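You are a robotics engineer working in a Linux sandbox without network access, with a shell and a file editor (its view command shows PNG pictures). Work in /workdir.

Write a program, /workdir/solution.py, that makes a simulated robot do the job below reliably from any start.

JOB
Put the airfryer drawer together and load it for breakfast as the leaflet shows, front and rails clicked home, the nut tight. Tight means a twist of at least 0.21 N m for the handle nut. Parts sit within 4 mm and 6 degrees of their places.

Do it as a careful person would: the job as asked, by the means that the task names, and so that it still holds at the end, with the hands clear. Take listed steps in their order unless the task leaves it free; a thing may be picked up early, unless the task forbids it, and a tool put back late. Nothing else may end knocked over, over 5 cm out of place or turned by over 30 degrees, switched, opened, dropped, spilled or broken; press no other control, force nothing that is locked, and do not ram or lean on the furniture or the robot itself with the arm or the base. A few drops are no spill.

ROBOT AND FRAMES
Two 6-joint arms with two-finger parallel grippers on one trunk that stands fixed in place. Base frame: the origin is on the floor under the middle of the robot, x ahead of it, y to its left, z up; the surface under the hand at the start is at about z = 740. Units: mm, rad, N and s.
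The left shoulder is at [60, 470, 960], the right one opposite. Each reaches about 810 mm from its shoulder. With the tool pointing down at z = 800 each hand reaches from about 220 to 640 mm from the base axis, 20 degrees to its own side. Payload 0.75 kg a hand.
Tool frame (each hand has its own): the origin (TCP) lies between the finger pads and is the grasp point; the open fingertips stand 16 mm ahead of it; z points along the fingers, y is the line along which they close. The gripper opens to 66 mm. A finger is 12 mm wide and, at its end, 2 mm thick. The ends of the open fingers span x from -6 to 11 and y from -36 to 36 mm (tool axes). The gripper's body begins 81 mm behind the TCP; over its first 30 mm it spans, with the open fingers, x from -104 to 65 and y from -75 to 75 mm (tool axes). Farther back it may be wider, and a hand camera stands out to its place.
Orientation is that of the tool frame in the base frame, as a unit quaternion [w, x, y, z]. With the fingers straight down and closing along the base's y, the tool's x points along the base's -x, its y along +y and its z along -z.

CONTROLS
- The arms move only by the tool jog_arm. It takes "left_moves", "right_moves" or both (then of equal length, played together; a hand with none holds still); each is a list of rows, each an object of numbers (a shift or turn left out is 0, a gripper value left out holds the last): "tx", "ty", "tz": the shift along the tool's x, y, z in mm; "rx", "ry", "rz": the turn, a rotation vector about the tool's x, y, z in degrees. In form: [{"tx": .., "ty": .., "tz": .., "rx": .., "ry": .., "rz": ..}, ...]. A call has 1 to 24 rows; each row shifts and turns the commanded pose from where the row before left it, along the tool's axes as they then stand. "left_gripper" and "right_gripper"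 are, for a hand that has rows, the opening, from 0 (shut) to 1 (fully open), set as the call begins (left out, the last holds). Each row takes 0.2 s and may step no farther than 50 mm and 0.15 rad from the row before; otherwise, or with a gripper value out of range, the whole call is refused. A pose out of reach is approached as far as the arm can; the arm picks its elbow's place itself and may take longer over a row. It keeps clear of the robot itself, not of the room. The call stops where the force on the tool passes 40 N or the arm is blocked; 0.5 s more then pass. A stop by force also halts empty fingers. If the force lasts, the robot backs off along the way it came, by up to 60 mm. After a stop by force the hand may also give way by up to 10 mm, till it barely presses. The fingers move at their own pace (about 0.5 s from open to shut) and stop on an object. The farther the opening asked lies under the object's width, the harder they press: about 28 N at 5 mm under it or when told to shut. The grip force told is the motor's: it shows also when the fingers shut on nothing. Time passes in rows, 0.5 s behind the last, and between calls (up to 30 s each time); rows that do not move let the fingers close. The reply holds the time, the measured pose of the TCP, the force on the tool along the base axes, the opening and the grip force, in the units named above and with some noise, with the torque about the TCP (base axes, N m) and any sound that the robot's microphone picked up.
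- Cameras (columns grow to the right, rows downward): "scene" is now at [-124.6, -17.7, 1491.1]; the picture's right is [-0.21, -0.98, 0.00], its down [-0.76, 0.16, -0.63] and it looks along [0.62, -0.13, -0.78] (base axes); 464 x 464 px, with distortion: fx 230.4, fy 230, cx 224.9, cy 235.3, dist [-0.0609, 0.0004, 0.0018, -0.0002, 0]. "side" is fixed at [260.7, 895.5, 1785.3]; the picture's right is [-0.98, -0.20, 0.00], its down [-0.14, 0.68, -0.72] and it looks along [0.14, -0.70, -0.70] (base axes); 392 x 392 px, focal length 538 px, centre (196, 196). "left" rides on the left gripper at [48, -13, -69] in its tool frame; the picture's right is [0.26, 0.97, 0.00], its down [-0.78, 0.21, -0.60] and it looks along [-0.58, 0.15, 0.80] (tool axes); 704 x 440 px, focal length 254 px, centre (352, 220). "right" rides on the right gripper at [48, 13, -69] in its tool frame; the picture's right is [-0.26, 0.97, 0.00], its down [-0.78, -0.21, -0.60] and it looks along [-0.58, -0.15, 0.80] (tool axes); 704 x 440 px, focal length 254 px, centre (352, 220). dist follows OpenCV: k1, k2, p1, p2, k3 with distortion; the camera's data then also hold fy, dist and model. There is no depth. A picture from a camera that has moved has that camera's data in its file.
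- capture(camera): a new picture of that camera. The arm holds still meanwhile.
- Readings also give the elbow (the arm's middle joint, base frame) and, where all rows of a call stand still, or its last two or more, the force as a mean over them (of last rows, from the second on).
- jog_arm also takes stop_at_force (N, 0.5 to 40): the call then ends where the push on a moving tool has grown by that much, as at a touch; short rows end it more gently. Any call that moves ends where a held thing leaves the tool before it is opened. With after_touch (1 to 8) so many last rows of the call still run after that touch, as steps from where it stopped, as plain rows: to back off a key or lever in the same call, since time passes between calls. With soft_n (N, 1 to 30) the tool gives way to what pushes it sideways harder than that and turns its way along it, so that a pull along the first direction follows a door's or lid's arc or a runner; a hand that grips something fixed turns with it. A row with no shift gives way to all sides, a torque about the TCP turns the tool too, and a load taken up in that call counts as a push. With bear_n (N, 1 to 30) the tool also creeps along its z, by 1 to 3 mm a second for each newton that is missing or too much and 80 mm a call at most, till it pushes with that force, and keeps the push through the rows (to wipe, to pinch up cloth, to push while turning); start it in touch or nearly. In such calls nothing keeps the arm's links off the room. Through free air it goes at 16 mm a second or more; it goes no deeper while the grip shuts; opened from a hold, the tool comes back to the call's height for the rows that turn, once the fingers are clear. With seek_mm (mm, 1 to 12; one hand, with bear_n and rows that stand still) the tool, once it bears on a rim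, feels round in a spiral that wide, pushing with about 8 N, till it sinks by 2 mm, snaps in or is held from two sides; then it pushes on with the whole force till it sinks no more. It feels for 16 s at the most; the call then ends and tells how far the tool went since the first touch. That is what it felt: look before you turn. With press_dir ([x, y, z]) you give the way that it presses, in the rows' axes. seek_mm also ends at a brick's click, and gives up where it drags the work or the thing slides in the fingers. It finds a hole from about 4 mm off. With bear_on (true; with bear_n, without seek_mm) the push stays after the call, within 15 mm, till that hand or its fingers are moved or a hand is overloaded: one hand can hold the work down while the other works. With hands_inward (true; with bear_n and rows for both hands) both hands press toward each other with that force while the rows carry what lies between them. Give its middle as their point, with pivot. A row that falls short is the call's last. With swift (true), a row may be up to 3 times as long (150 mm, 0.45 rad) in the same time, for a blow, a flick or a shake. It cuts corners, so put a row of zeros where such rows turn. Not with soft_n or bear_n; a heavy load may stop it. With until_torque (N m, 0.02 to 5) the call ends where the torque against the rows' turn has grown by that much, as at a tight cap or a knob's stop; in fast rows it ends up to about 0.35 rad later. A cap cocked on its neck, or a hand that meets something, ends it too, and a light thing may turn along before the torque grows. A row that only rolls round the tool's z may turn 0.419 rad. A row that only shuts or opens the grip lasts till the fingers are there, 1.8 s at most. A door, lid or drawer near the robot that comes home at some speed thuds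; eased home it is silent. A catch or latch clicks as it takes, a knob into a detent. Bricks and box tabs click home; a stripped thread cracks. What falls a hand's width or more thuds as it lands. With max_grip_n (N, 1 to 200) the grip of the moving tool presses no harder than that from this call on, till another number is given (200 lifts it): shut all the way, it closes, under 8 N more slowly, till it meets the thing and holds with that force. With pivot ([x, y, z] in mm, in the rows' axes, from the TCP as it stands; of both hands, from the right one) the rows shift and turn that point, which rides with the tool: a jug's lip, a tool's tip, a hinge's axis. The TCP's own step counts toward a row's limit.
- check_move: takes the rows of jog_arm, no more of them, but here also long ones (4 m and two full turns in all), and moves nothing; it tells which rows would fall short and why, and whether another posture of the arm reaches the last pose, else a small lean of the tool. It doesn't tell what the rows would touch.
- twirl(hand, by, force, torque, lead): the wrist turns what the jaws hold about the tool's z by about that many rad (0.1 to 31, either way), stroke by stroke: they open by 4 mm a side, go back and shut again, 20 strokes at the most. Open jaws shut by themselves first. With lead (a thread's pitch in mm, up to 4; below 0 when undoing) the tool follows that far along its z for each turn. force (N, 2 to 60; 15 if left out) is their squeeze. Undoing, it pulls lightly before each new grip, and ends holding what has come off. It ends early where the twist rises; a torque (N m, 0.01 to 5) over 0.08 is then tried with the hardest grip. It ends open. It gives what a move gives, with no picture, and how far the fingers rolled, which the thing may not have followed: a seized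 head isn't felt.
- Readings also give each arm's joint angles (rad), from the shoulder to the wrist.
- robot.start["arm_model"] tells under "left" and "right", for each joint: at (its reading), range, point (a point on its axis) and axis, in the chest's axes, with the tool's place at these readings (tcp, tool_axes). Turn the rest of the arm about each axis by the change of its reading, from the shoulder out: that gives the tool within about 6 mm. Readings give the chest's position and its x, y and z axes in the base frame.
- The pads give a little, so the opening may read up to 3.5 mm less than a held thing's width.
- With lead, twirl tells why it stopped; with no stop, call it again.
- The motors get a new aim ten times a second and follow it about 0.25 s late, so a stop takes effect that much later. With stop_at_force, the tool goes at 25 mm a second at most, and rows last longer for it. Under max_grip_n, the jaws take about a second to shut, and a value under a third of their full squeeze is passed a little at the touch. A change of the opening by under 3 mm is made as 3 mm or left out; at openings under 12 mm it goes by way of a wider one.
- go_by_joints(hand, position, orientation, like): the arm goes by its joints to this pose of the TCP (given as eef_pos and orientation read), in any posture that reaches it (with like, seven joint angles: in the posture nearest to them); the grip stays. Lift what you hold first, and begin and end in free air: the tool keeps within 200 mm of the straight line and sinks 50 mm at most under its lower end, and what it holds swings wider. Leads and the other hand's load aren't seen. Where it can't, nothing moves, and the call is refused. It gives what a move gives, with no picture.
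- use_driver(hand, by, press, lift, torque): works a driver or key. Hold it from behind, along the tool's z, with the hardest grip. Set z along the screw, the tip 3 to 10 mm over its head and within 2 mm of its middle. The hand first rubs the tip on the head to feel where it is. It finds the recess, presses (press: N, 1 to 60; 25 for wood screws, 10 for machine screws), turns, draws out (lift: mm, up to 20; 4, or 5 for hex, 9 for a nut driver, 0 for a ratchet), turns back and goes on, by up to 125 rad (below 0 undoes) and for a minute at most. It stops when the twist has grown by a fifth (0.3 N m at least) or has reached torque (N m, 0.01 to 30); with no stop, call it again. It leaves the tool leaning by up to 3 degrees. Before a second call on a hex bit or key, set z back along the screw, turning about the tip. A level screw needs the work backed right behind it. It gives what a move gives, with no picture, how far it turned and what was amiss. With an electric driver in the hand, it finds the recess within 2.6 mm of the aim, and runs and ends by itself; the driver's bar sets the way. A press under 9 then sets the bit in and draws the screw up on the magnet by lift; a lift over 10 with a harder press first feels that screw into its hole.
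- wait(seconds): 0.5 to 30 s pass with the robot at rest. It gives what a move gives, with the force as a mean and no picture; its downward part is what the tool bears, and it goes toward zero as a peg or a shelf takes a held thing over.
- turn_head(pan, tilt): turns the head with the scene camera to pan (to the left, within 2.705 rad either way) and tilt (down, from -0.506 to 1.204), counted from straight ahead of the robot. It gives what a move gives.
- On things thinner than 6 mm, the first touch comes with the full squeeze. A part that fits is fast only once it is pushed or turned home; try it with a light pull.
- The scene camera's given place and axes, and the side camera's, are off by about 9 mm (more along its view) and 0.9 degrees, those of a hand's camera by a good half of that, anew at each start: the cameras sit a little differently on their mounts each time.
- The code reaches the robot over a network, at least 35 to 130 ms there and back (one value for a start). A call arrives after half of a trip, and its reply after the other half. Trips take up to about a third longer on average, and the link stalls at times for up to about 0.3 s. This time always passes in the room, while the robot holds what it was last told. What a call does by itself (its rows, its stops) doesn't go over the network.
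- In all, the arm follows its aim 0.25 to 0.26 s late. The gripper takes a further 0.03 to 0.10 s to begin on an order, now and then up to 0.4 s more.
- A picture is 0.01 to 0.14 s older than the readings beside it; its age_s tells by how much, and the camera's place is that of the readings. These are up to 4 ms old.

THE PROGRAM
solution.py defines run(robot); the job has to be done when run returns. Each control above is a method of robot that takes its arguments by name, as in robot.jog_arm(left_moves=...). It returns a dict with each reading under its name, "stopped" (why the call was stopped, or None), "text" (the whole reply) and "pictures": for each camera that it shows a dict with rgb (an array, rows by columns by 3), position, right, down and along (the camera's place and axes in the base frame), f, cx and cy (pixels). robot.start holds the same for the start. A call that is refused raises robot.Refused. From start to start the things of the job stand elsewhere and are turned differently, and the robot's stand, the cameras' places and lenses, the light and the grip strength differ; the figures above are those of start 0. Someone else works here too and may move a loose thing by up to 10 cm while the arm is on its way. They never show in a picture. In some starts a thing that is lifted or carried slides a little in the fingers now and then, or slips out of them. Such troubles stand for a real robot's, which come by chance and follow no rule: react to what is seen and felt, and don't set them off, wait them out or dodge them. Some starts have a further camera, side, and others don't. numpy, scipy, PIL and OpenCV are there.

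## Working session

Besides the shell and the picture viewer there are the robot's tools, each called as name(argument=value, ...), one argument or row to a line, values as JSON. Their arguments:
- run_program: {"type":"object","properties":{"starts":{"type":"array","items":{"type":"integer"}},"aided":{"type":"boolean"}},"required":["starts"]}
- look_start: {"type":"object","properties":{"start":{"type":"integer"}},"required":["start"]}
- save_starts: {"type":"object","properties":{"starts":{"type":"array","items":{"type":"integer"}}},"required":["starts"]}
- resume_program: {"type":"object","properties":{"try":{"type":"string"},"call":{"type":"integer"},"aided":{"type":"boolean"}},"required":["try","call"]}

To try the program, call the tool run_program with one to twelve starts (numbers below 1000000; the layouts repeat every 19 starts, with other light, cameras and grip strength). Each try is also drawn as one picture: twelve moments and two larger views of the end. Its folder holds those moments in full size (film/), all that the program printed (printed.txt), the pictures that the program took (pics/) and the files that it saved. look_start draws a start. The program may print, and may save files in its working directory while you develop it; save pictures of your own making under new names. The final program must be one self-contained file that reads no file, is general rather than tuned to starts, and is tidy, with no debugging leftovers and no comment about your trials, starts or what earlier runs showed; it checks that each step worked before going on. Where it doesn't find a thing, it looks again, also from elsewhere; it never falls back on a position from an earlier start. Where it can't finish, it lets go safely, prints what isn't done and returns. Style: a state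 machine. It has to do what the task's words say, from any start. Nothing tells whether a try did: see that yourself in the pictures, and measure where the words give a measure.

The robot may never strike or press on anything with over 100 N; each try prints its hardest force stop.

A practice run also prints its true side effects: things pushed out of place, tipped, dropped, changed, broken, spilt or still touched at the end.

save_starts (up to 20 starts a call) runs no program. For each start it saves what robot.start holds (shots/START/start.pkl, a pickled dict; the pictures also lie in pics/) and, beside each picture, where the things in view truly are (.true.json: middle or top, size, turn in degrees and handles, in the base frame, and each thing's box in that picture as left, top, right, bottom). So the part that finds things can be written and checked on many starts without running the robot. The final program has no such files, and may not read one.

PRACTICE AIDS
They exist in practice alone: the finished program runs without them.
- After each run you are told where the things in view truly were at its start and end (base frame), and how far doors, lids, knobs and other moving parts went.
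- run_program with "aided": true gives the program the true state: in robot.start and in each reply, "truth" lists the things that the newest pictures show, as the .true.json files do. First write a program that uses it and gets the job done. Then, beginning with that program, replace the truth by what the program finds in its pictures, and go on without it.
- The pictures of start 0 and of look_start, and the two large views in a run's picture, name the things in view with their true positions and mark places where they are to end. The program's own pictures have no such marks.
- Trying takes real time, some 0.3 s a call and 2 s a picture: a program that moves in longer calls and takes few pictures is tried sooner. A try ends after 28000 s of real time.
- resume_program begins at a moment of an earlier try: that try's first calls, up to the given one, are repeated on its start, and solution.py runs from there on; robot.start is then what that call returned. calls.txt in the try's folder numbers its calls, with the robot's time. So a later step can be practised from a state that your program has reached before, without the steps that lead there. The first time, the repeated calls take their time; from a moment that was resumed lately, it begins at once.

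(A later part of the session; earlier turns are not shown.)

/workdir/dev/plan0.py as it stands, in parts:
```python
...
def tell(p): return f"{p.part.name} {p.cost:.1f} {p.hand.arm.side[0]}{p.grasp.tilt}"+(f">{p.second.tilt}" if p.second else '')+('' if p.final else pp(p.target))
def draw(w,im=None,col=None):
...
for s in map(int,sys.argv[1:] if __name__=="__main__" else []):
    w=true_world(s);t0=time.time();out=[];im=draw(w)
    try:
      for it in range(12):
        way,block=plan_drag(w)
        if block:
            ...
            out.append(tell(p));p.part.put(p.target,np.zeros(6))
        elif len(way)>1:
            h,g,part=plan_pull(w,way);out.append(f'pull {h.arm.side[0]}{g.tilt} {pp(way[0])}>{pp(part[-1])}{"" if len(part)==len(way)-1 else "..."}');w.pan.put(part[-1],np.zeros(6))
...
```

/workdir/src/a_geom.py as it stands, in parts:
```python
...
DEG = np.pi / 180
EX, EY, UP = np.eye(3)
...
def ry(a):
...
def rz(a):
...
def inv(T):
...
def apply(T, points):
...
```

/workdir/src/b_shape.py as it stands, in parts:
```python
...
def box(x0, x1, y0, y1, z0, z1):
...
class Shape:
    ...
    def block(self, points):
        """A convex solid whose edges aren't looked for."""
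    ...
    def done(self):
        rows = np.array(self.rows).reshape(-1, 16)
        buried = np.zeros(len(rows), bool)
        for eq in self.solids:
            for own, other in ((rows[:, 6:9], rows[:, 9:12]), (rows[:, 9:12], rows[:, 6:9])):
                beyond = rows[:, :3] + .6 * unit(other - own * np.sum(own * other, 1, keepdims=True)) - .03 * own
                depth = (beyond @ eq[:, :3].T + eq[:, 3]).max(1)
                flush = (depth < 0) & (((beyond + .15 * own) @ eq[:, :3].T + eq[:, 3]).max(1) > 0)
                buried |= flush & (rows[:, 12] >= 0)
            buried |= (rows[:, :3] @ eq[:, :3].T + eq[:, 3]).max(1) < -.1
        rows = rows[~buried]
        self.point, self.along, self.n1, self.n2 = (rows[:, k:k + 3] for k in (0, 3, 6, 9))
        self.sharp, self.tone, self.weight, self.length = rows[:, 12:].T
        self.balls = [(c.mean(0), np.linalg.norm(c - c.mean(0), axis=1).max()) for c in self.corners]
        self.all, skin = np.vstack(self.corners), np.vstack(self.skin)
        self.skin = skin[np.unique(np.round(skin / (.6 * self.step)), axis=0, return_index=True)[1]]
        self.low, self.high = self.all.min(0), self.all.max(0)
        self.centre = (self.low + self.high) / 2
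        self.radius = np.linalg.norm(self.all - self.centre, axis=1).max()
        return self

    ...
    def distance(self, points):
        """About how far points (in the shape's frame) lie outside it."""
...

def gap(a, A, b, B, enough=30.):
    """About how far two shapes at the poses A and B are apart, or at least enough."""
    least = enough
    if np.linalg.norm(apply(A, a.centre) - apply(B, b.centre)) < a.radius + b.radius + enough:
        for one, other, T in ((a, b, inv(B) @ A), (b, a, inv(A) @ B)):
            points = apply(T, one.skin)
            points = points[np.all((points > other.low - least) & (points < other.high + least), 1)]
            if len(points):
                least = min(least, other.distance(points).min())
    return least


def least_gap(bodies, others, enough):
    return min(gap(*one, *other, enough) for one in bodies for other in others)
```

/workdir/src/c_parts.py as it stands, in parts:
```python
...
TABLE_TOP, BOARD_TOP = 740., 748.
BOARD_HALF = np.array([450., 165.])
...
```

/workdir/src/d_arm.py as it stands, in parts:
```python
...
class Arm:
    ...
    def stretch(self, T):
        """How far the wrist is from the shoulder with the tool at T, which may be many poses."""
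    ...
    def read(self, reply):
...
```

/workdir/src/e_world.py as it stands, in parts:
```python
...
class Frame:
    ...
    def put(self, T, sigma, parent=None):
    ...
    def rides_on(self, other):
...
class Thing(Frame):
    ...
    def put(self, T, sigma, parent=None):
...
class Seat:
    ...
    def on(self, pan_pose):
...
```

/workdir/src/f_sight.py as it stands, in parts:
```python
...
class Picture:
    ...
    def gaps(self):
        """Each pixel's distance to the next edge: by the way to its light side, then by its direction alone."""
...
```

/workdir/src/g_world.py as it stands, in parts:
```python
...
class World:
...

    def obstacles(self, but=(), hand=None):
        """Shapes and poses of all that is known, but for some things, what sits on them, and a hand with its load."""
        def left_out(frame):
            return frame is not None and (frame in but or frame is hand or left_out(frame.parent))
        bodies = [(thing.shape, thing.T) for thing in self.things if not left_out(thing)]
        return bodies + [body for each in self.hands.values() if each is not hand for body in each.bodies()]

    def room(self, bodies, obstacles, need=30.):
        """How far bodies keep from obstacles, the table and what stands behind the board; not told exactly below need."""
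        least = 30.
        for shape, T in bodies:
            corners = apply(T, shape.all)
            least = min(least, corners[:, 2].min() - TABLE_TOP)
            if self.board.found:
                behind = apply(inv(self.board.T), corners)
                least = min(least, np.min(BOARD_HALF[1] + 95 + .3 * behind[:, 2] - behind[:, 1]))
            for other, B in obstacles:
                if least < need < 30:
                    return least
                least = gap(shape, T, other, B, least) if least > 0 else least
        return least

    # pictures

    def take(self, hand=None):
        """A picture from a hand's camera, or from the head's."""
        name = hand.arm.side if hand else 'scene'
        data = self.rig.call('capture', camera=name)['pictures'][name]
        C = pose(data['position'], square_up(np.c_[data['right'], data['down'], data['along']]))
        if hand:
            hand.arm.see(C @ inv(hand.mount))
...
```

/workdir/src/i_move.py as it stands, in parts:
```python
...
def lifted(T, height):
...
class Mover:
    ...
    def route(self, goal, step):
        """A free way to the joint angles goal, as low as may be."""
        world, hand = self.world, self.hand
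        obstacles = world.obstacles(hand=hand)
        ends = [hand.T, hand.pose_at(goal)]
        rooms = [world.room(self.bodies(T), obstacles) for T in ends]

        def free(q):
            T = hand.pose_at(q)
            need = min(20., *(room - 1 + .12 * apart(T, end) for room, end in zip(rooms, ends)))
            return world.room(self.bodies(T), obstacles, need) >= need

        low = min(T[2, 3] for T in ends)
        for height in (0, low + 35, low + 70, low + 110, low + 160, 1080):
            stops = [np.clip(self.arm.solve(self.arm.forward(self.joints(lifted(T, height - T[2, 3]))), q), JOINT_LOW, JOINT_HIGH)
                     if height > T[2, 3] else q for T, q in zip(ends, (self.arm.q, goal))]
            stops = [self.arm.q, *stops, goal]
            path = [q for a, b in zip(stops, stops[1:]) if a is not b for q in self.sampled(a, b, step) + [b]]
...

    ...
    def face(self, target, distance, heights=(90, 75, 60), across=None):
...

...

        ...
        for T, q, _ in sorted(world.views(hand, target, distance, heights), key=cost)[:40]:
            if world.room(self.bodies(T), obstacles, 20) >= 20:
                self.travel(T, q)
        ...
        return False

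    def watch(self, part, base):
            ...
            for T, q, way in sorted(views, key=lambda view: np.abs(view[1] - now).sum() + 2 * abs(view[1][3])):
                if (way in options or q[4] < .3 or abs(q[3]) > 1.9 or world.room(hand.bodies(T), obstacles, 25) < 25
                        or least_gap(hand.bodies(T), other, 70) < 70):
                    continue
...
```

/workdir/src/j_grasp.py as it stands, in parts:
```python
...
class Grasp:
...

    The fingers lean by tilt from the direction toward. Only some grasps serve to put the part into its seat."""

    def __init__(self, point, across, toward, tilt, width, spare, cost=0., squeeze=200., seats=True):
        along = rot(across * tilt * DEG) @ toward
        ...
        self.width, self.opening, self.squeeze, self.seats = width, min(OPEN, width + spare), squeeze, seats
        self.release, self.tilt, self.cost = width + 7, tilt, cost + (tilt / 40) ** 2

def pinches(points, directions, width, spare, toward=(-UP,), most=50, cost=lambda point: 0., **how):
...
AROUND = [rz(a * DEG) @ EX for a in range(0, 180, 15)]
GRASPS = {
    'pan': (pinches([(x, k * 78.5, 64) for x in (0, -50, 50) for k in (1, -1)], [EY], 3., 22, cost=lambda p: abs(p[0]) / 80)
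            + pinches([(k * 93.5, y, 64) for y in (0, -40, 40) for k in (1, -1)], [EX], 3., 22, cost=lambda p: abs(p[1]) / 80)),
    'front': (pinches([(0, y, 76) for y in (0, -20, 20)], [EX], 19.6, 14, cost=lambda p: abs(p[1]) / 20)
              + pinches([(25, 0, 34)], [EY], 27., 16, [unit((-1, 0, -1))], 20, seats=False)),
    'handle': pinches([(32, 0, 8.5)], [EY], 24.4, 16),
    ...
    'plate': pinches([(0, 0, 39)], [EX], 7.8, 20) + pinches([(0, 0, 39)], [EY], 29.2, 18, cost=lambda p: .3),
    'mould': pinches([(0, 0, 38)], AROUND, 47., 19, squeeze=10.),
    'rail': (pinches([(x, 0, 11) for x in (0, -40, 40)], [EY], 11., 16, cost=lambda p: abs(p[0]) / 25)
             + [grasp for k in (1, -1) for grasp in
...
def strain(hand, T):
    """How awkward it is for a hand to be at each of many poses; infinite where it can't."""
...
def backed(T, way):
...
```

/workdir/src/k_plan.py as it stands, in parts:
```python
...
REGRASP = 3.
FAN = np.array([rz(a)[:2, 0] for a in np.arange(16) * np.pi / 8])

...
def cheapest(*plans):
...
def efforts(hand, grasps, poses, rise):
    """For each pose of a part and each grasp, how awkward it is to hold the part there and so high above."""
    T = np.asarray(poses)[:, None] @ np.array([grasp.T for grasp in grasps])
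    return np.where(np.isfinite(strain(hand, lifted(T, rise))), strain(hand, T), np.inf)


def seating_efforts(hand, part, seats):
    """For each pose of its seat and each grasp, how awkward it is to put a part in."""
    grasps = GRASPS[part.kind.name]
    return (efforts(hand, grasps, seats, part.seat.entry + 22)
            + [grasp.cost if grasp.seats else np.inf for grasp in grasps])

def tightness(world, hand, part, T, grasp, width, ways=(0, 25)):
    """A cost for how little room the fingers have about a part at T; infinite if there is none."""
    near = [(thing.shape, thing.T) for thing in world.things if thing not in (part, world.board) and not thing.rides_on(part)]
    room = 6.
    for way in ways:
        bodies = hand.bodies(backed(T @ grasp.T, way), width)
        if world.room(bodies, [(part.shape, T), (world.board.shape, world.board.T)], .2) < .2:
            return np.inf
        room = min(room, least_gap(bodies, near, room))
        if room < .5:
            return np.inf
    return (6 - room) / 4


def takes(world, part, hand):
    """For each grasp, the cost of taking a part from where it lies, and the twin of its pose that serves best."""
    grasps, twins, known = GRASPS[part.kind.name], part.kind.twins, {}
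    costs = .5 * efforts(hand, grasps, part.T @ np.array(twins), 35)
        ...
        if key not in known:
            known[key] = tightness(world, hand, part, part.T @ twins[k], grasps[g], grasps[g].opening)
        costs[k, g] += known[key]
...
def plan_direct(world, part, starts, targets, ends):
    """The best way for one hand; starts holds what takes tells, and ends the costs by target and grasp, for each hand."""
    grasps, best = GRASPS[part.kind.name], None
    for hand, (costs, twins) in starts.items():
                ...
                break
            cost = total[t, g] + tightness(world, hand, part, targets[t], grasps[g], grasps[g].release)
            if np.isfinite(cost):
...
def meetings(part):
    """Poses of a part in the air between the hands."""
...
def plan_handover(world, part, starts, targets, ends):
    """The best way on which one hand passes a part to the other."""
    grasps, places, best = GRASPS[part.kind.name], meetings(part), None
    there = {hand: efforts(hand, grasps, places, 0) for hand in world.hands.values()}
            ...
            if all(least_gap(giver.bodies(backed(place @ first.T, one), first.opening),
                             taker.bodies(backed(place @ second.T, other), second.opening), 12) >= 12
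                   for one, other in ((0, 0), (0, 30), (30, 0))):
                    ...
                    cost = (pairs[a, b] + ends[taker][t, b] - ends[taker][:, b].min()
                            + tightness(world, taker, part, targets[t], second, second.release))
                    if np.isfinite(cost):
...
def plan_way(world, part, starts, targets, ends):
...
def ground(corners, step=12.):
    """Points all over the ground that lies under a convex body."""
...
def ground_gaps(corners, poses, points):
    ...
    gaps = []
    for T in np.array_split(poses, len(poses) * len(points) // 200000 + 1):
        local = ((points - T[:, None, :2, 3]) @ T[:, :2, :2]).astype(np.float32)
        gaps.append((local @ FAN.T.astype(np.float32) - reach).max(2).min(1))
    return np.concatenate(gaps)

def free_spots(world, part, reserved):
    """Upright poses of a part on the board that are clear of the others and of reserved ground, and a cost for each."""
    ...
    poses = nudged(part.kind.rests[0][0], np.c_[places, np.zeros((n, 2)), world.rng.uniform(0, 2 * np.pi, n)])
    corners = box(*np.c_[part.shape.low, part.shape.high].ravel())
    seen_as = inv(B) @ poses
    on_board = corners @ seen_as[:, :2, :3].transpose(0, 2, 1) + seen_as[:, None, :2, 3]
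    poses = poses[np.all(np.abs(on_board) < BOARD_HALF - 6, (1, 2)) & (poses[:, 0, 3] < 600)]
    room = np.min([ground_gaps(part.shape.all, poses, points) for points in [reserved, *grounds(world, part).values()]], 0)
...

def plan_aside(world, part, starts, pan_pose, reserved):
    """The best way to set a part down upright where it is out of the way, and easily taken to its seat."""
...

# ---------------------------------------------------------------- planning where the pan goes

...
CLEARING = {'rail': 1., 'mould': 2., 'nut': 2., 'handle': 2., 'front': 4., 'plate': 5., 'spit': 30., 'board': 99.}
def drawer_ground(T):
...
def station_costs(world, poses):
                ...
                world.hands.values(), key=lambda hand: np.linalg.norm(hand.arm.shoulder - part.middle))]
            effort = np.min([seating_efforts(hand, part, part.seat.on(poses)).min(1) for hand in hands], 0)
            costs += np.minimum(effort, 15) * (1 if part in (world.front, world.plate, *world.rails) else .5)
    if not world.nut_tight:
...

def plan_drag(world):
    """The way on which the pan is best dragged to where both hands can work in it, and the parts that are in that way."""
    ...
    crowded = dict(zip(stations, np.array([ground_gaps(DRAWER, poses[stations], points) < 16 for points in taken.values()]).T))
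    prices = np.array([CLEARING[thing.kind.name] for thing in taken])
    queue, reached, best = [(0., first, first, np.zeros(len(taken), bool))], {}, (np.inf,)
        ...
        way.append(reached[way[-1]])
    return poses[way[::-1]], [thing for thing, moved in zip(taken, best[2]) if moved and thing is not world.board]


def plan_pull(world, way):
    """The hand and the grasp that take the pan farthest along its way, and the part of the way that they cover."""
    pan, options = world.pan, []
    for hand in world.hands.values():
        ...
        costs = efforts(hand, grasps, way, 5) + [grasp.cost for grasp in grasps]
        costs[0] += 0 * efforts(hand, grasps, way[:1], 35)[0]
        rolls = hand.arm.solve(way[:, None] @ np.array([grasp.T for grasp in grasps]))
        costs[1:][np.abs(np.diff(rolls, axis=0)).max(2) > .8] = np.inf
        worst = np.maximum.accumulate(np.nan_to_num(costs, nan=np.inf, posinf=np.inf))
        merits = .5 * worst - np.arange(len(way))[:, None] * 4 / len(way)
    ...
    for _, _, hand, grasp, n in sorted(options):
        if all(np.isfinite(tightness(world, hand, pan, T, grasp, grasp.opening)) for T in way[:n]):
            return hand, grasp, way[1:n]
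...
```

```bash
cd /workdir; python3 - <<'EOF'
s=open('src/j_grasp.py').read()
s=s.replace("""    'mould': pinches([(0, 0, 38)], AROUND, 47., 19, squeeze=10.),
""","""    'mould': [grasp for a in range(0, 360, 15) for R in [rz(a * DEG)] for grasp in
              pinches([R @ (21, 0, 33)], [R @ ry(14 * DEG) @ EX], 2., 18, [R @ ry(14 * DEG) @ -UP], 30, inside=True)],
""")
s=s.replace("cost=0., squeeze=200., seats=True):","cost=0., squeeze=200., seats=True, inside=False):")
s=s.replace("self.release, self.tilt, self.cost = width + 7, tilt, cost + (tilt / 40) ** 2","self.release, self.inside, self.tilt, self.cost = width + 9, inside, tilt, cost + (tilt / 40) ** 2")
s=s.replace("Only some grasps serve to put the part into its seat.\"\"\"","Only some grasps serve to put the part into its seat;\n    some have one finger inside the part.\"\"\"")
open('src/j_grasp.py','w').write(s)
s=open('src/k_plan.py').read()
s=s.replace("""    near = [(thing.shape, thing.T) for thing in world.things if thing not in (part, world.board) and not thing.rides_on(part)]
    room = 6.
    for way in ways:
        bodies = hand.bodies(backed(T @ grasp.T, way), width)
        if world.room(bodies, [(part.shape, T), (world.board.shape, world.board.T)], .2) < .2:
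            return np.inf
        room = min(room, least_gap(bodies, near, room))
        if room < .5:
            return np.inf
    return (6 - room) / 4
""","""    room = 6.
    for way in (0, 25):
        bodies = hand.bodies(backed(T @ grasp.T, way), width)
        room = min(room, least_gap(bodies, near, room))
        if room < .5 or world.room(bodies, [(world.board.shape, world.board.T)] + [(part.shape, T)] * (not grasp.inside), .2) < .2:
            return np.inf
    return (6 - room) / 4


def neighbours(world, part):
    return world.obstacles(but=(part, world.board), hands=())
""")
s=s.replace("def tightness(world, hand, part, T, grasp, width, ways=(0, 25)):","def tightness(world, hand, part, T, grasp, width, near):")
s=s.replace("""    grasps, twins, known = GRASPS[part.kind.name], part.kind.twins, {}""","""    grasps, twins, known, near = GRASPS[part.kind.name], part.kind.twins, {}, neighbours(world, part)""")
s=s.replace("grasps[g], grasps[g].opening)","grasps[g], grasps[g].opening, near)")
s=s.replace("grasps[g], grasps[g].release)","grasps[g], grasps[g].release, near)")
s=s.replace("second, second.release))","second, second.release, near))")
s=s.replace("grasp, grasp.opening)) for T in way[:n]","grasp, grasp.opening, near)) for T in way[:n]")
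s=s.replace("grasps, best = GRASPS[part.kind.name], None","grasps, near, best = GRASPS[part.kind.name], neighbours(world, part), None")
s=s.replace("grasps, places, best = GRASPS[part.kind.name], meetings(part), None","grasps, places, near, best = GRASPS[part.kind.name], meetings(part), neighbours(world, part), None")
s=s.replace("pan, options = world.pan, []","pan, near, options = world.pan, neighbours(world, world.pan), []")
s=s.replace("""        costs[0] += 0 * efforts(hand, grasps, way[:1], 35)[0]
""","""        costs[0, np.isinf(efforts(hand, grasps, way[:1], 35)[0])] = np.inf
""").replace("np.nan_to_num(costs, nan=np.inf, posinf=np.inf)","costs")
a=s.index("def plan_aside");b=s.index("# ---------------------------------------------------------------- planning where the pan")
s=s[:a]+'''def plan_aside(world, part, starts, seatings, reserved):
    """The best way to set a part down upright where it is out of the way, and easily taken to its seat."""
    spots, costs = free_spots(world, part, reserved)
    if not len(spots):
        return None
    grasps = GRASPS[part.kind.name]
    there = {hand: .5 * efforts(hand, grasps, spots, 35) for hand in starts}
    onward = np.minimum(np.min([(there[hand] + seatings[hand]).min(1) for hand in starts], 0), 2 * REGRASP + 2)
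    from_above = [grasp.cost if grasp.T[2, 2] < -.3 else np.inf for grasp in grasps]
    return plan_way(world, part, starts, spots, {hand: there[hand] + from_above + (costs + onward)[:, None] for hand in starts})


def plan_clearing(world, part, way):
    """The best way to take a part out of the way on which the pan is to be dragged."""
    starts = {hand: takes(world, part, hand) for hand in world.hands.values()}
    seatings = {hand: seating_efforts(hand, part, [part.seat.on(way[-1])]) for hand in starts}
    reserved = np.vstack([ground(apply(T, world.pan.shape.all), 25) for T in way] + [drawer_ground(way[-1])])
    return plan_aside(world, part, starts, seatings, reserved)


def plan_fitting(world, part):
    """The best way to put a part into its seat, or else somewhere from where it can be put there."""
    grasps, near, seat = GRASPS[part.kind.name], neighbours(world, part), part.seat.T
    starts = {hand: takes(world, part, hand) for hand in world.hands.values()}
    seatings = {hand: seating_efforts(hand, part, [seat]) for hand in starts}
    for hand, (costs,) in seatings.items():
        for g in np.flatnonzero(np.isfinite(costs)):
            if np.isinf(tightness(world, hand, part, seat, grasps[g], grasps[g].release, near)):
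                costs[g] = np.inf
    plan = plan_way(world, part, starts, [seat], seatings)
    if plan:
        plan.final = True
    if plan is None or plan.cost > REGRASP + 1:
        detour = plan_aside(world, part, starts, seatings, drawer_ground(world.pan.T))
        if detour:
            detour.cost += REGRASP + 2 * part.detours
        plan = cheapest(plan, detour)
    return plan


'''+s[b:]
s=s.replace("corners = box(*np.c_[part.shape.low, part.shape.high].ravel())","corners = .75 * box(*np.c_[part.shape.low, part.shape.high].ravel())")
s=s.replace("BOARD_HALF - 6, (1, 2)) & (poses[:, 0, 3] < 600)]","BOARD_HALF - 10, (1, 2)) & (poses[:, 0, 3] < 630)]")
s=s.replace("def plan_drag(world):","def plan_drag(world, fixed):")
s=s.replace("prices = np.array([CLEARING[thing.kind.name] for thing in taken])","prices = np.array([CLEARING['board' if thing in fixed else thing.kind.name] for thing in taken])")
s=s.replace("""    return poses[way[::-1]], [thing for thing, moved in zip(taken, best[2]) if moved and thing is not world.board]
""","""    blockers = [thing for thing, moved in zip(taken, best[2]) if moved and thing not in fixed]
    return poses[way[::-1]], sorted(blockers, key=lambda thing: -CLEARING[thing.kind.name])
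""")
open('src/k_plan.py','w').write(s)
s=open('src/g_world.py').read()
a=s.index("    def obstacles(");b=s.index("    def room(")
s=s[:a]+'''    def obstacles(self, but=(), hands=None):
        """Shapes and poses of all that is known, but for some things or hands and what rides on them."""
        bodies = [(thing.shape, thing.T) for thing in self.things if not any(thing is one or thing.rides_on(one) for one in but)]
        return bodies + [body for hand in (self.hands.values() if hands is None else hands) if hand not in but for body in hand.bodies()]

'''+s[b:]
open('src/g_world.py','w').write(s)
s=open('src/i_move.py').read()
s=s.replace("world.obstacles(hand=hand)","world.obstacles(but=[hand])")
open('src/i_move.py','w').write(s)
s=open('src/b_shape.py').read()
a=s.index("def gap(")
s=s[:a]+'''def gap(a, A, b, B, enough=30.):
    """About how far two shapes at the poses A and B are apart, or at least enough."""
    least, T = enough, inv(B) @ A
    if np.linalg.norm(np.maximum(np.abs(apply(T, a.centre) - b.centre) - b.half, 0)) < a.radius + enough:
        for one, other, T in ((a, b, T), (b, a, inv(T))):
            if np.all(np.abs(apply(T, one.centre) - other.centre) < other.half + np.abs(T[:3, :3]) @ one.half + least):
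                points = apply(T, one.skin)
                points = points[np.all(np.abs(points - other.centre) < other.half + max(least, 0), 1)]
                if len(points):
                    least = min(least, other.distance(points).min())
    return least


def close_pairs(bodies, others, enough):
    """The pairs of bodies whose bounding balls come nearer than enough."""
    if len(others):
        centres = np.array([T[:3, :3] @ shape.centre + T[:3, 3] for shape, T in others])
        radii = np.array([shape.radius for shape, _ in others]) + enough
        for shape, T in bodies:
            for k in np.flatnonzero(np.linalg.norm(centres - apply(T, shape.centre), axis=1) < radii + shape.radius):
                yield (shape, T, *others[k])


def least_gap(bodies, others, enough, need=-np.inf):
    """The least gap between bodies and others, or the first that is found below need."""
    for pair in close_pairs(bodies, others, enough):
        enough = gap(*pair, enough)
        if enough < need:
            break
    return enough
'''
s=s.replace("self.centre = (self.low + self.high) / 2","self.centre, self.half = (self.low + self.high) / 2, (self.high - self.low) / 2")
open('src/b_shape.py','w').write(s)
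s=open('src/g_world.py').read()
a=s.index("    def room(");b=s.index("    # pictures")
s=s[:a]+'''    def room(self, bodies, obstacles, enough=30., need=-np.inf):
        """How far bodies keep from obstacles, the table and what stands behind the board."""
        corners = np.vstack([apply(T, shape.all) for shape, T in bodies])
        least = min(enough, corners[:, 2].min() - TABLE_TOP)
        if self.board.found:
            behind = apply(inv(self.board.T), corners)
            least = min(least, np.min(BOARD_HALF[1] + 95 + .3 * behind[:, 2] - behind[:, 1]))
        return least_gap(bodies, obstacles, least, need)

    def clear(self, bodies, obstacles, need):
        return self.room(bodies, obstacles, need, need) >= need

'''+s[b:]
open('src/g_world.py','w').write(s)
s=open('src/i_move.py').read()
s=s.replace("return world.room(self.bodies(T), obstacles, need) >= need","return world.clear(self.bodies(T), obstacles, need)")
s=s.replace("if world.room(self.bodies(T), obstacles, 20) >= 20:","if world.clear(self.bodies(T), obstacles, 20):")
s=s.replace("or world.room(hand.bodies(T), obstacles, 25) < 25","or not world.clear(hand.bodies(T), obstacles, 25)")
s=s.replace("least_gap(hand.bodies(T), other, 70) < 70","least_gap(hand.bodies(T), other, 70, 70) < 70")
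open('src/i_move.py','w').write(s)
s=open('src/k_plan.py').read()
s=s.replace("""        room = min(room, least_gap(bodies, near, room))
        if room < .5 or world.room(bodies, [(world.board.shape, world.board.T)] + [(part.shape, T)] * (not grasp.inside), .2) < .2:""","""        room = least_gap(bodies, near, room, .5)
        if room < .5 or not world.clear(bodies, [(world.board.shape, world.board.T)] + [(part.shape, T)] * (not grasp.inside), .2):""")
s=s.replace("second.opening), 12) >= 12","second.opening), 12, 12) >= 12")
open('src/k_plan.py','w').write(s)
s=open('dev/plan0.py').read()
a=s.index("        way,block=");b=s.index("        elif len(way)")
s=s[:a]+"""        way,block=plan_drag(w,fixed)
        if block:
            p=plan_clearing(w,block[0],way)
            if not p: out.append('NO ASIDE '+str([b.name for b in block]));fixed.append(block[0]);continue
            out.append(tell(p));p.part.put(p.target,np.zeros(6))
"""+s[b:]
s=s.replace("out=[];im=draw(w)","out=[];im=draw(w);fixed=[w.board]")
open('dev/plan0.py','w').write(s)
EOF
cd dev; export OMP_NUM_THREADS=1 OPENBLAS_NUM_THREADS=1; python3 -m cProfile -s tottime plan0.py 0 16 | head -30 | cut -c1-900
```

```text
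0 34+10s rail 1.6 r0(586,-491,-87) | rail 4.3 r20>0(346,256,151) | pull r-20 (495,-99,-90)>(395,-59,180) | front 1.4 r0 | handle 0.0 r0 | nut 0.0 r0 | plate 0.9 l-20 | tm 1.4 l-20 | tm 0.9 l-10 | om 0.9 l0 | om 0.2 l-10 | rail 0.0 r0 | rail 0.3 l0 | spit 0.5 r10 | spit 0.5 r10 | spit 0.6 r10 | spit 0.6 r10
16 42+10s front 3.6 r0(461,-124,-80) | rail 6.6 r-20>0(392,325,-49) | rail 1.7 l0(390,470,149) | pull l10 (623,142,-88)>(443,22,167) | front 1.8 r-10 | handle 0.6 r0 | nut 0.8 r-10 | plate 0.4 l-20 | tm 0.4 l-20 | tm 0.6 l-10 | om 0.2 l0 | om 0.1 l-10 | rail 1.3 l30 | rail 0.1 l0 | NO PLAN spit | spit 1.4 r-20 | spit 1.1 r-20 | spit 1.1 r-10
         10722280 function calls (10703905 primitive calls) in 97.055 seconds

   Ordered by: internal time

   ncalls  tottime  percall  cumtime  percall filename:lineno(function)
    13580   28.152    0.002   35.384    0.003 d_arm.py:48(solve)
   506322   17.837    0.000   17.837    0.000 {method 'reduce' of 'numpy.ufunc' objects}
      626    9.501    0.015   52.125    0.083 j_grasp.py:42(strain)
      366    4.210    0.012   16.585    0.045 k_plan.py:134(ground_gaps)
      626    3.674    0.006    5.722    0.009 d_arm.py:44(stretch)
    67900    3.563    0.000    3.563    0.000 d_arm.py:54(<genexpr>)
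      304    3.094    0.010    3.104    0.010 i_move.py:7(lifted)
   114209    3.009    0.000   11.354    0.000 b_shape.py:123(gap)
    13580    2.737    0.000    2.782    0.000 shape_base.py:380(stack)
      304    2.464    0.008   57.682    0.190 k_plan.py:25(efforts)
   394895    2.004    0.000    2.113    0.000 a_geom.py:54(apply)
      626    1.508    0.002    1.508    0.002 d_arm.py:61(span)
        9    1.396    0.155   68.550    7.617 k_plan.py:233(plan_drag)
   202188    1.311    0.000    3.484    0.000 _linalg.py:2623(norm)
   135798    1.267    0.000    2.890    0.000 b_shape.py:136(close_pairs)
    29235    1.193    0.000    2.939    0.000 b_shape.py:118(distance)
   170038    0.806    0.000    1.659    0.000 a_geom.py:50(inv)
   253830    0.632    0.000    0.875    0.000 _twodim_base_impl.py:176(eye)
   253790    0.475    0.000    1.349    0.000 a_geom.py:44(pose)
    27160    0.377    0.000    0.377    0.000 _methods.py:98(_clip)
       66    0.345    0.005    8.809    0.133 k_plan.py:53(takes)
   184542    0.276    0.000    0.276    0.000 {built-in method numpy.array}
   157337    0.263    0.000    2.667    0.000 fromnumeric.py:89(_wrapreduction_any_all)
```

```bash
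cd /workdir; python3 - <<'EOF'
s=open('src/k_plan.py').read()
s=s.replace('''def seating_efforts(hand, part, seats):
    """For each pose of its seat and each grasp, how awkward it is to put a part in."""
    grasps = GRASPS[part.kind.name]
''','''def seating_efforts(hand, part, seats, grasps=None):
    """For each pose of its seat and each grasp, how awkward it is to put a part in."""
    grasps = grasps or GRASPS[part.kind.name]
''')
s=s.replace("""    return np.where(np.isfinite(strain(hand, lifted(T, rise))), strain(hand, T), np.inf)
""","""    costs, near = np.full(T.shape[:2], np.inf), hand.arm.stretch(T) < REACH
    costs[near] = strain(hand, T[near])
    if rise:
        costs[near] += np.where(np.isfinite(strain(hand, lifted(T[near], rise))), 0, np.inf)
    return costs
""")
s=s.replace("""            effort = np.min([seating_efforts(hand, part, part.seat.on(poses)).min(1) for hand in hands], 0)
""","""            grasps = [grasp for grasp in GRASPS[part.kind.name] if grasp.seats and grasp.cost < .8]
            grasps = grasps[::5] if len(grasps) > 100 else grasps
            effort = np.min([seating_efforts(hand, part, part.seat.on(poses), grasps).min(1) for hand in hands], 0)
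""")
s=s.replace("""        gaps.append((local @ FAN.T.astype(np.float32) - reach).max(2).min(1))
""","""        gaps.append((np.tensordot(FAN, local, (1, 2)) - reach[:, None, None]).max(0).min(1))
""").replace("for a in np.arange(16) * np.pi / 8])","for a in np.arange(16) * np.pi / 8], np.float32)").replace("// 200000 + 1","// 20000 + 1")
open('src/k_plan.py','w').write(s)
EOF
cd dev; export OMP_NUM_THREADS=1 OPENBLAS_NUM_THREADS=1; (python3 plan0.py 0 1 2 3 4 5 6 7 8 9 > /tmp/a.txt; cp ../view/s.png ../view/s1.png) & sleep 5; python3 plan0.py 10 11 12 13 14 15 16 17 18 > /tmp/b.txt; wait; cat /tmp/a.txt /tmp/b.txt
```

```text
0 4+7s rail 1.6 r0(586,-491,-87) | rail 4.3 r20>0(346,256,151) | pull r-20 (495,-99,-90)>(395,-59,180) | front 1.4 r0 | handle 0.0 r0 | nut 0.0 r0 | plate 0.9 l-20 | tm 1.4 l-20 | tm 0.9 l-10 | om 0.9 l0 | om 0.2 l-10 | rail 0.0 r0 | rail 0.3 l0 | spit 0.5 r10 | spit 0.5 r10 | spit 0.6 r10 | spit 0.6 r10
1 3+5s rail 1.9 r0(344,-334,-91) | rail 1.4 l-10(461,360,-177) | pull r10 (545,-49,-90)>(445,-9,180) | front 1.4 r0 | handle 1.0 r-10 | nut 0.0 r0 | plate 0.5 l-20 | tm 1.0 l-20 | tm 0.8 l-10 | om 0.6 l0 | om 0.1 l-10 | rail 0.1 r0 | rail 0.1 l-10 | spit 2.0 r30 | spit 1.3 r20 | spit 0.8 r10 | spit 0.6 r10
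2 4+14s rail 3.7 l-30(400,198,-94) | rail 1.1 r0(354,-435,91) | pull r-20 (596,-132,131)>(436,-72,-94)... | pull r0 (436,-72,-94)>(436,-52,-64) | front 0.9 r0 | handle 0.2 r0 | nut 0.1 r0 | plate 1.1 l-20 | tm 0.1 r0 | tm 11.0 l0(543,132,125) | tm 13.0 l0(591,201,178) | tm 15.0 l0(548,124,-98) | om 11.0 l0(568,163,-7) | om 13.0 l0(583,181,103) | om 15.0 l0(595,212,-16) | om 0.6 l-10 | rail 1.1 l-30 | rail 0.1 r0 | spit 0.3 r-10 | spit 0.1 r-10 | spit 0.1 r-10 | spit 0.0 r0
3 8+9s rail 0.7 r0(410,-257,-67) | rail 4.8 r-10>10(442,267,120) | pull r-10 (624,-144,96)>(444,-24,156) | front 1.8 r-10 | handle 1.0 r20 | nut 0.5 r0 | plate 0.9 l-20 | tm 1.2 l-30 | tm 2.4 l10 | om 0.7 l0 | om 0.5 l-10 | rail 0.1 r0 | rail 0.3 l-10 | spit 1.3 r20 | spit 1.3 r10 | spit 1.2 r10 | spit 1.5 r20
4 5+8s rail 2.9 r0(586,-491,-87) | rail 0.5 l-20(522,284,2) | pull r0 (495,-99,-90)>(375,1,-75) | front 0.9 r0 | handle 0.0 r0 | nut 0.0 r0 | plate 0.5 l-10 | tm 0.0 l0 | tm 0.1 l10 | om 0.1 l-10 | om 0.1 l0 | rail 1.4 r-30 | rail 0.1 l0 | spit 1.8 r-10 | spit 0.4 r-10 | spit 0.2 r0 | spit 0.0 r0
5 5+6s NO ASIDE ['rail', 'rail'] | rail 3.7 r-20>0(522,208,139) | pull r-20 (550,-15,178)>(430,-15,163) | front 1.5 r0 | handle 0.4 r0 | nut 0.2 r0 | plate 0.7 l-20 | tm 0.8 l-20 | tm 1.3 l0 | om 0.6 l0 | om 0.2 l-10 | NO PLAN rail | rail 0.1 l-10 | spit 1.0 r-20 | spit 0.9 r-10 | spit 1.0 r10 | spit 1.1 r10
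6 5+7s rail 0.6 r0(628,-494,-87) | rail 1.1 r0(338,-431,91) | pull r-10 (557,-141,-86)>(417,-61,-146) | front 1.1 r0 | handle 0.1 r0 | nut 0.0 r0 | plate 4.3 l-20(550,201,-75) | plate 0.7 l-20 | tm 0.3 r-10 | tm 0.5 l-10 | om 0.1 r10 | om 0.5 l-10 | rail 0.2 r0 | rail 0.2 r-10 | spit 2.4 r30 | spit 0.4 r10 | spit 0.2 r0 | spit 0.2 r0
7 4+10s rail 5.5 l-40>0(627,-506,-89) | rail 1.7 r0(347,-473,91) | pull r0 (601,-207,-163)>(441,-47,-163) | front 1.3 r0 | handle 0.0 r0 | nut 0.0 r0 | plate 1.8 l30 | tm 11.0 l0(600,223,54) | tm 13.0 l0(575,180,-174) | tm 15.0 l0(580,177,19) | tm 2.0 l-20 | om 0.5 r0 | om 0.4 l-10 | rail 0.2 r0 | rail 0.8 r-20 | spit 2.2 r30 | spit 0.8 r10 | spit 0.3 r10 | spit 0.4 r10
8 5+7s rail 1.1 r-20(623,-358,-87) | rail 0.1 l0(516,233,-178) | pull l-30 (612,67,-102)>(432,-13,-162)... | pull r-10 (432,-13,-162)>(432,-13,168) | front 1.6 r0 | handle 0.1 r0 | nut 0.1 r0 | plate 0.6 l-20 | tm 0.8 l-20 | tm 2.2 l10 | om 0.5 l0 | om 0.1 l-10 | rail 0.3 r0 | rail 0.1 l-10 | spit 1.2 r-20 | spit 1.0 r-20 | spit 0.7 r-10 | spit 0.9 r10
9 8+6s tm 0.6 r-10(421,-239,119) | rail 0.9 r0(629,-483,89) | rail 4.0 r10>10(407,194,-165) | pull r-10 (619,-122,108)>(439,-2,168) | front 1.7 r0 | handle 0.2 r10 | nut 0.2 r0 | plate 0.8 l-20 | tm 0.1 r-10 | tm 1.0 l-10 | om 0.4 l0 | om 0.1 l-10 | rail 0.2 r0 | rail 0.3 l0 | spit 1.5 r20 | spit 1.3 r20 | spit 1.1 r10 | spit 1.0 r10
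10 4+6s rail 0.3 r0(586,-441,-87) | rail 0.1 l-10(476,159,139) | pull r-10 (539,-79,60)>(399,-19,180) | front 1.3 r0 | NO PLAN handle | nut 0.0 r0 | plate 0.4 l-20 | tm 0.5 l-20 | tm 0.3 l-10 | om 0.2 l0 | om 0.1 l-10 | rail 0.1 r0 | rail 0.0 l0 | spit 1.0 r20 | spit 0.7 r10 | spit 0.6 r10 | spit 0.7 r10
11 4+5s rail 4.8 l-30>0(347,-327,84) | rail 0.1 l-10(578,343,-178) | pull r-20 (575,-44,72)>(435,-4,162) | front 2.0 r0 | handle 0.3 r0 | nut 0.5 r0 | plate 0.6 l-20 | tm 0.9 l-20 | tm 1.1 l0 | om 0.5 l0 | om 0.1 l-10 | rail 0.0 r0 | rail 0.1 l-10 | spit 1.2 r-20 | spit 1.4 r20 | spit 1.2 r10 | spit 1.1 r10
12 3+8s rail 0.6 r-10(585,-385,-87) | rail 0.3 l0(410,234,82) | pull l-20 (553,20,-177)>(413,-0,-177) | front 1.2 r0 | handle 0.1 r-10 | nut 0.0 r0 | plate 0.3 l-10 | tm 0.4 l-10 | tm 0.2 l-10 | om 0.2 l0 | om 0.1 l-10 | rail 0.0 r0 | rail 0.0 l0 | spit 1.6 r20 | spit 1.1 r10 | spit 0.6 r10 | spit 0.6 r10
13 5+9s rail 0.7 r0(344,-384,-91) | rail 0.9 r0(629,-483,89) | pull r-10 (611,-138,168)>(431,-78,-147) | front 1.1 r0 | handle 0.1 r-10 | nut 0.0 r0 | plate 2.1 l-30 | tm 11.0 l0(588,201,73) | tm 6.1 l0(370,156,-89) | tm 1.4 r-30 | tm 2.0 l-20 | om 0.3 r10 | om 1.9 l-20 | rail 0.1 r0 | rail 0.3 r-10 | spit 2.3 r30 | spit 0.3 r10 | spit 0.2 r0 | spit 0.2 r0
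14 5+7s rail 3.7 l-40(433,209,-114) | rail 0.9 r0(629,-483,89) | pull r-20 (629,-133,-89)>(429,-33,-74) | front 0.9 r0 | handle 0.2 r10 | nut 0.0 r0 | plate 1.0 l-20 | tm 0.1 l-10 | tm 0.8 l-10 | om 1.1 l-20 | om 0.4 l-10 | rail 1.2 l-30 | rail 0.2 r0 | spit 0.9 r-10 | spit 0.3 r-10 | spit 0.1 r-10 | spit 0.0 r0
15 5+10s rail 1.7 r-10(359,-347,84) | rail 0.4 l-10(546,358,-154) | pull r-20 (569,-40,77)>(449,-40,167) | front 1.5 r0 | handle 0.4 r-10 | nut 0.0 r0 | plate 1.7 l30 | tm 1.1 r-10 | tm 11.0 l0(503,250,164) | tm 13.0 l0(493,233,-35) | tm 15.0 l0(484,221,-128) | om 1.0 l0 | om 0.7 l-10 | rail 0.0 r0 | rail 0.3 l-20 | spit 1.2 r20 | spit 1.0 r10 | spit 0.8 r10 | spit 0.9 r10
16 7+9s front 3.6 r0(461,-124,-80) | rail 6.6 r-20>0(392,325,-49) | rail 1.7 l0(390,470,149) | pull l10 (623,142,-88)>(443,22,167) | front 1.8 r-10 | handle 0.6 r0 | nut 0.8 r-10 | plate 0.4 l-20 | tm 0.4 l-20 | tm 0.6 l-10 | om 0.2 l0 | om 0.1 l-10 | rail 1.3 l30 | rail 0.1 l0 | NO PLAN spit | spit 1.4 r-20 | spit 1.1 r-20 | spit 1.1 r-10
17 6+6s tm 0.1 l0(356,292,-5) | rail 3.4 l-30(514,247,74) | rail 1.3 r0(384,-209,-55) | pull r-10 (584,-104,0)>(424,-4,-75) | front 0.9 r0 | handle 0.5 r20 | nut 0.0 r0 | plate 1.2 l-20 | tm 0.0 l0 | tm 0.2 l-10 | om 0.5 l-20 | om 0.2 l-10 | rail 0.9 l-30 | rail 0.0 r0 | spit 1.7 r-20 | spit 0.8 r-10 | spit 0.2 r-10 | spit 0.1 r-10
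18 4+8s rail 0.4 r-10(592,-346,-87) | rail 0.1 l0(335,328,-149) | pull l-10 (542,48,-175)>(402,8,-175) | front 1.3 r0 | handle 0.4 r10 | nut 0.0 r0 | plate 0.1 l-10 | tm 0.2 l-10 | tm 0.2 l-10 | om 0.1 l10 | om 0.1 l-10 | rail 0.0 r0 | rail 0.0 l0 | spit 1.6 r20 | spit 1.1 r-20 | spit 0.6 r10 | spit 0.6 r10
```

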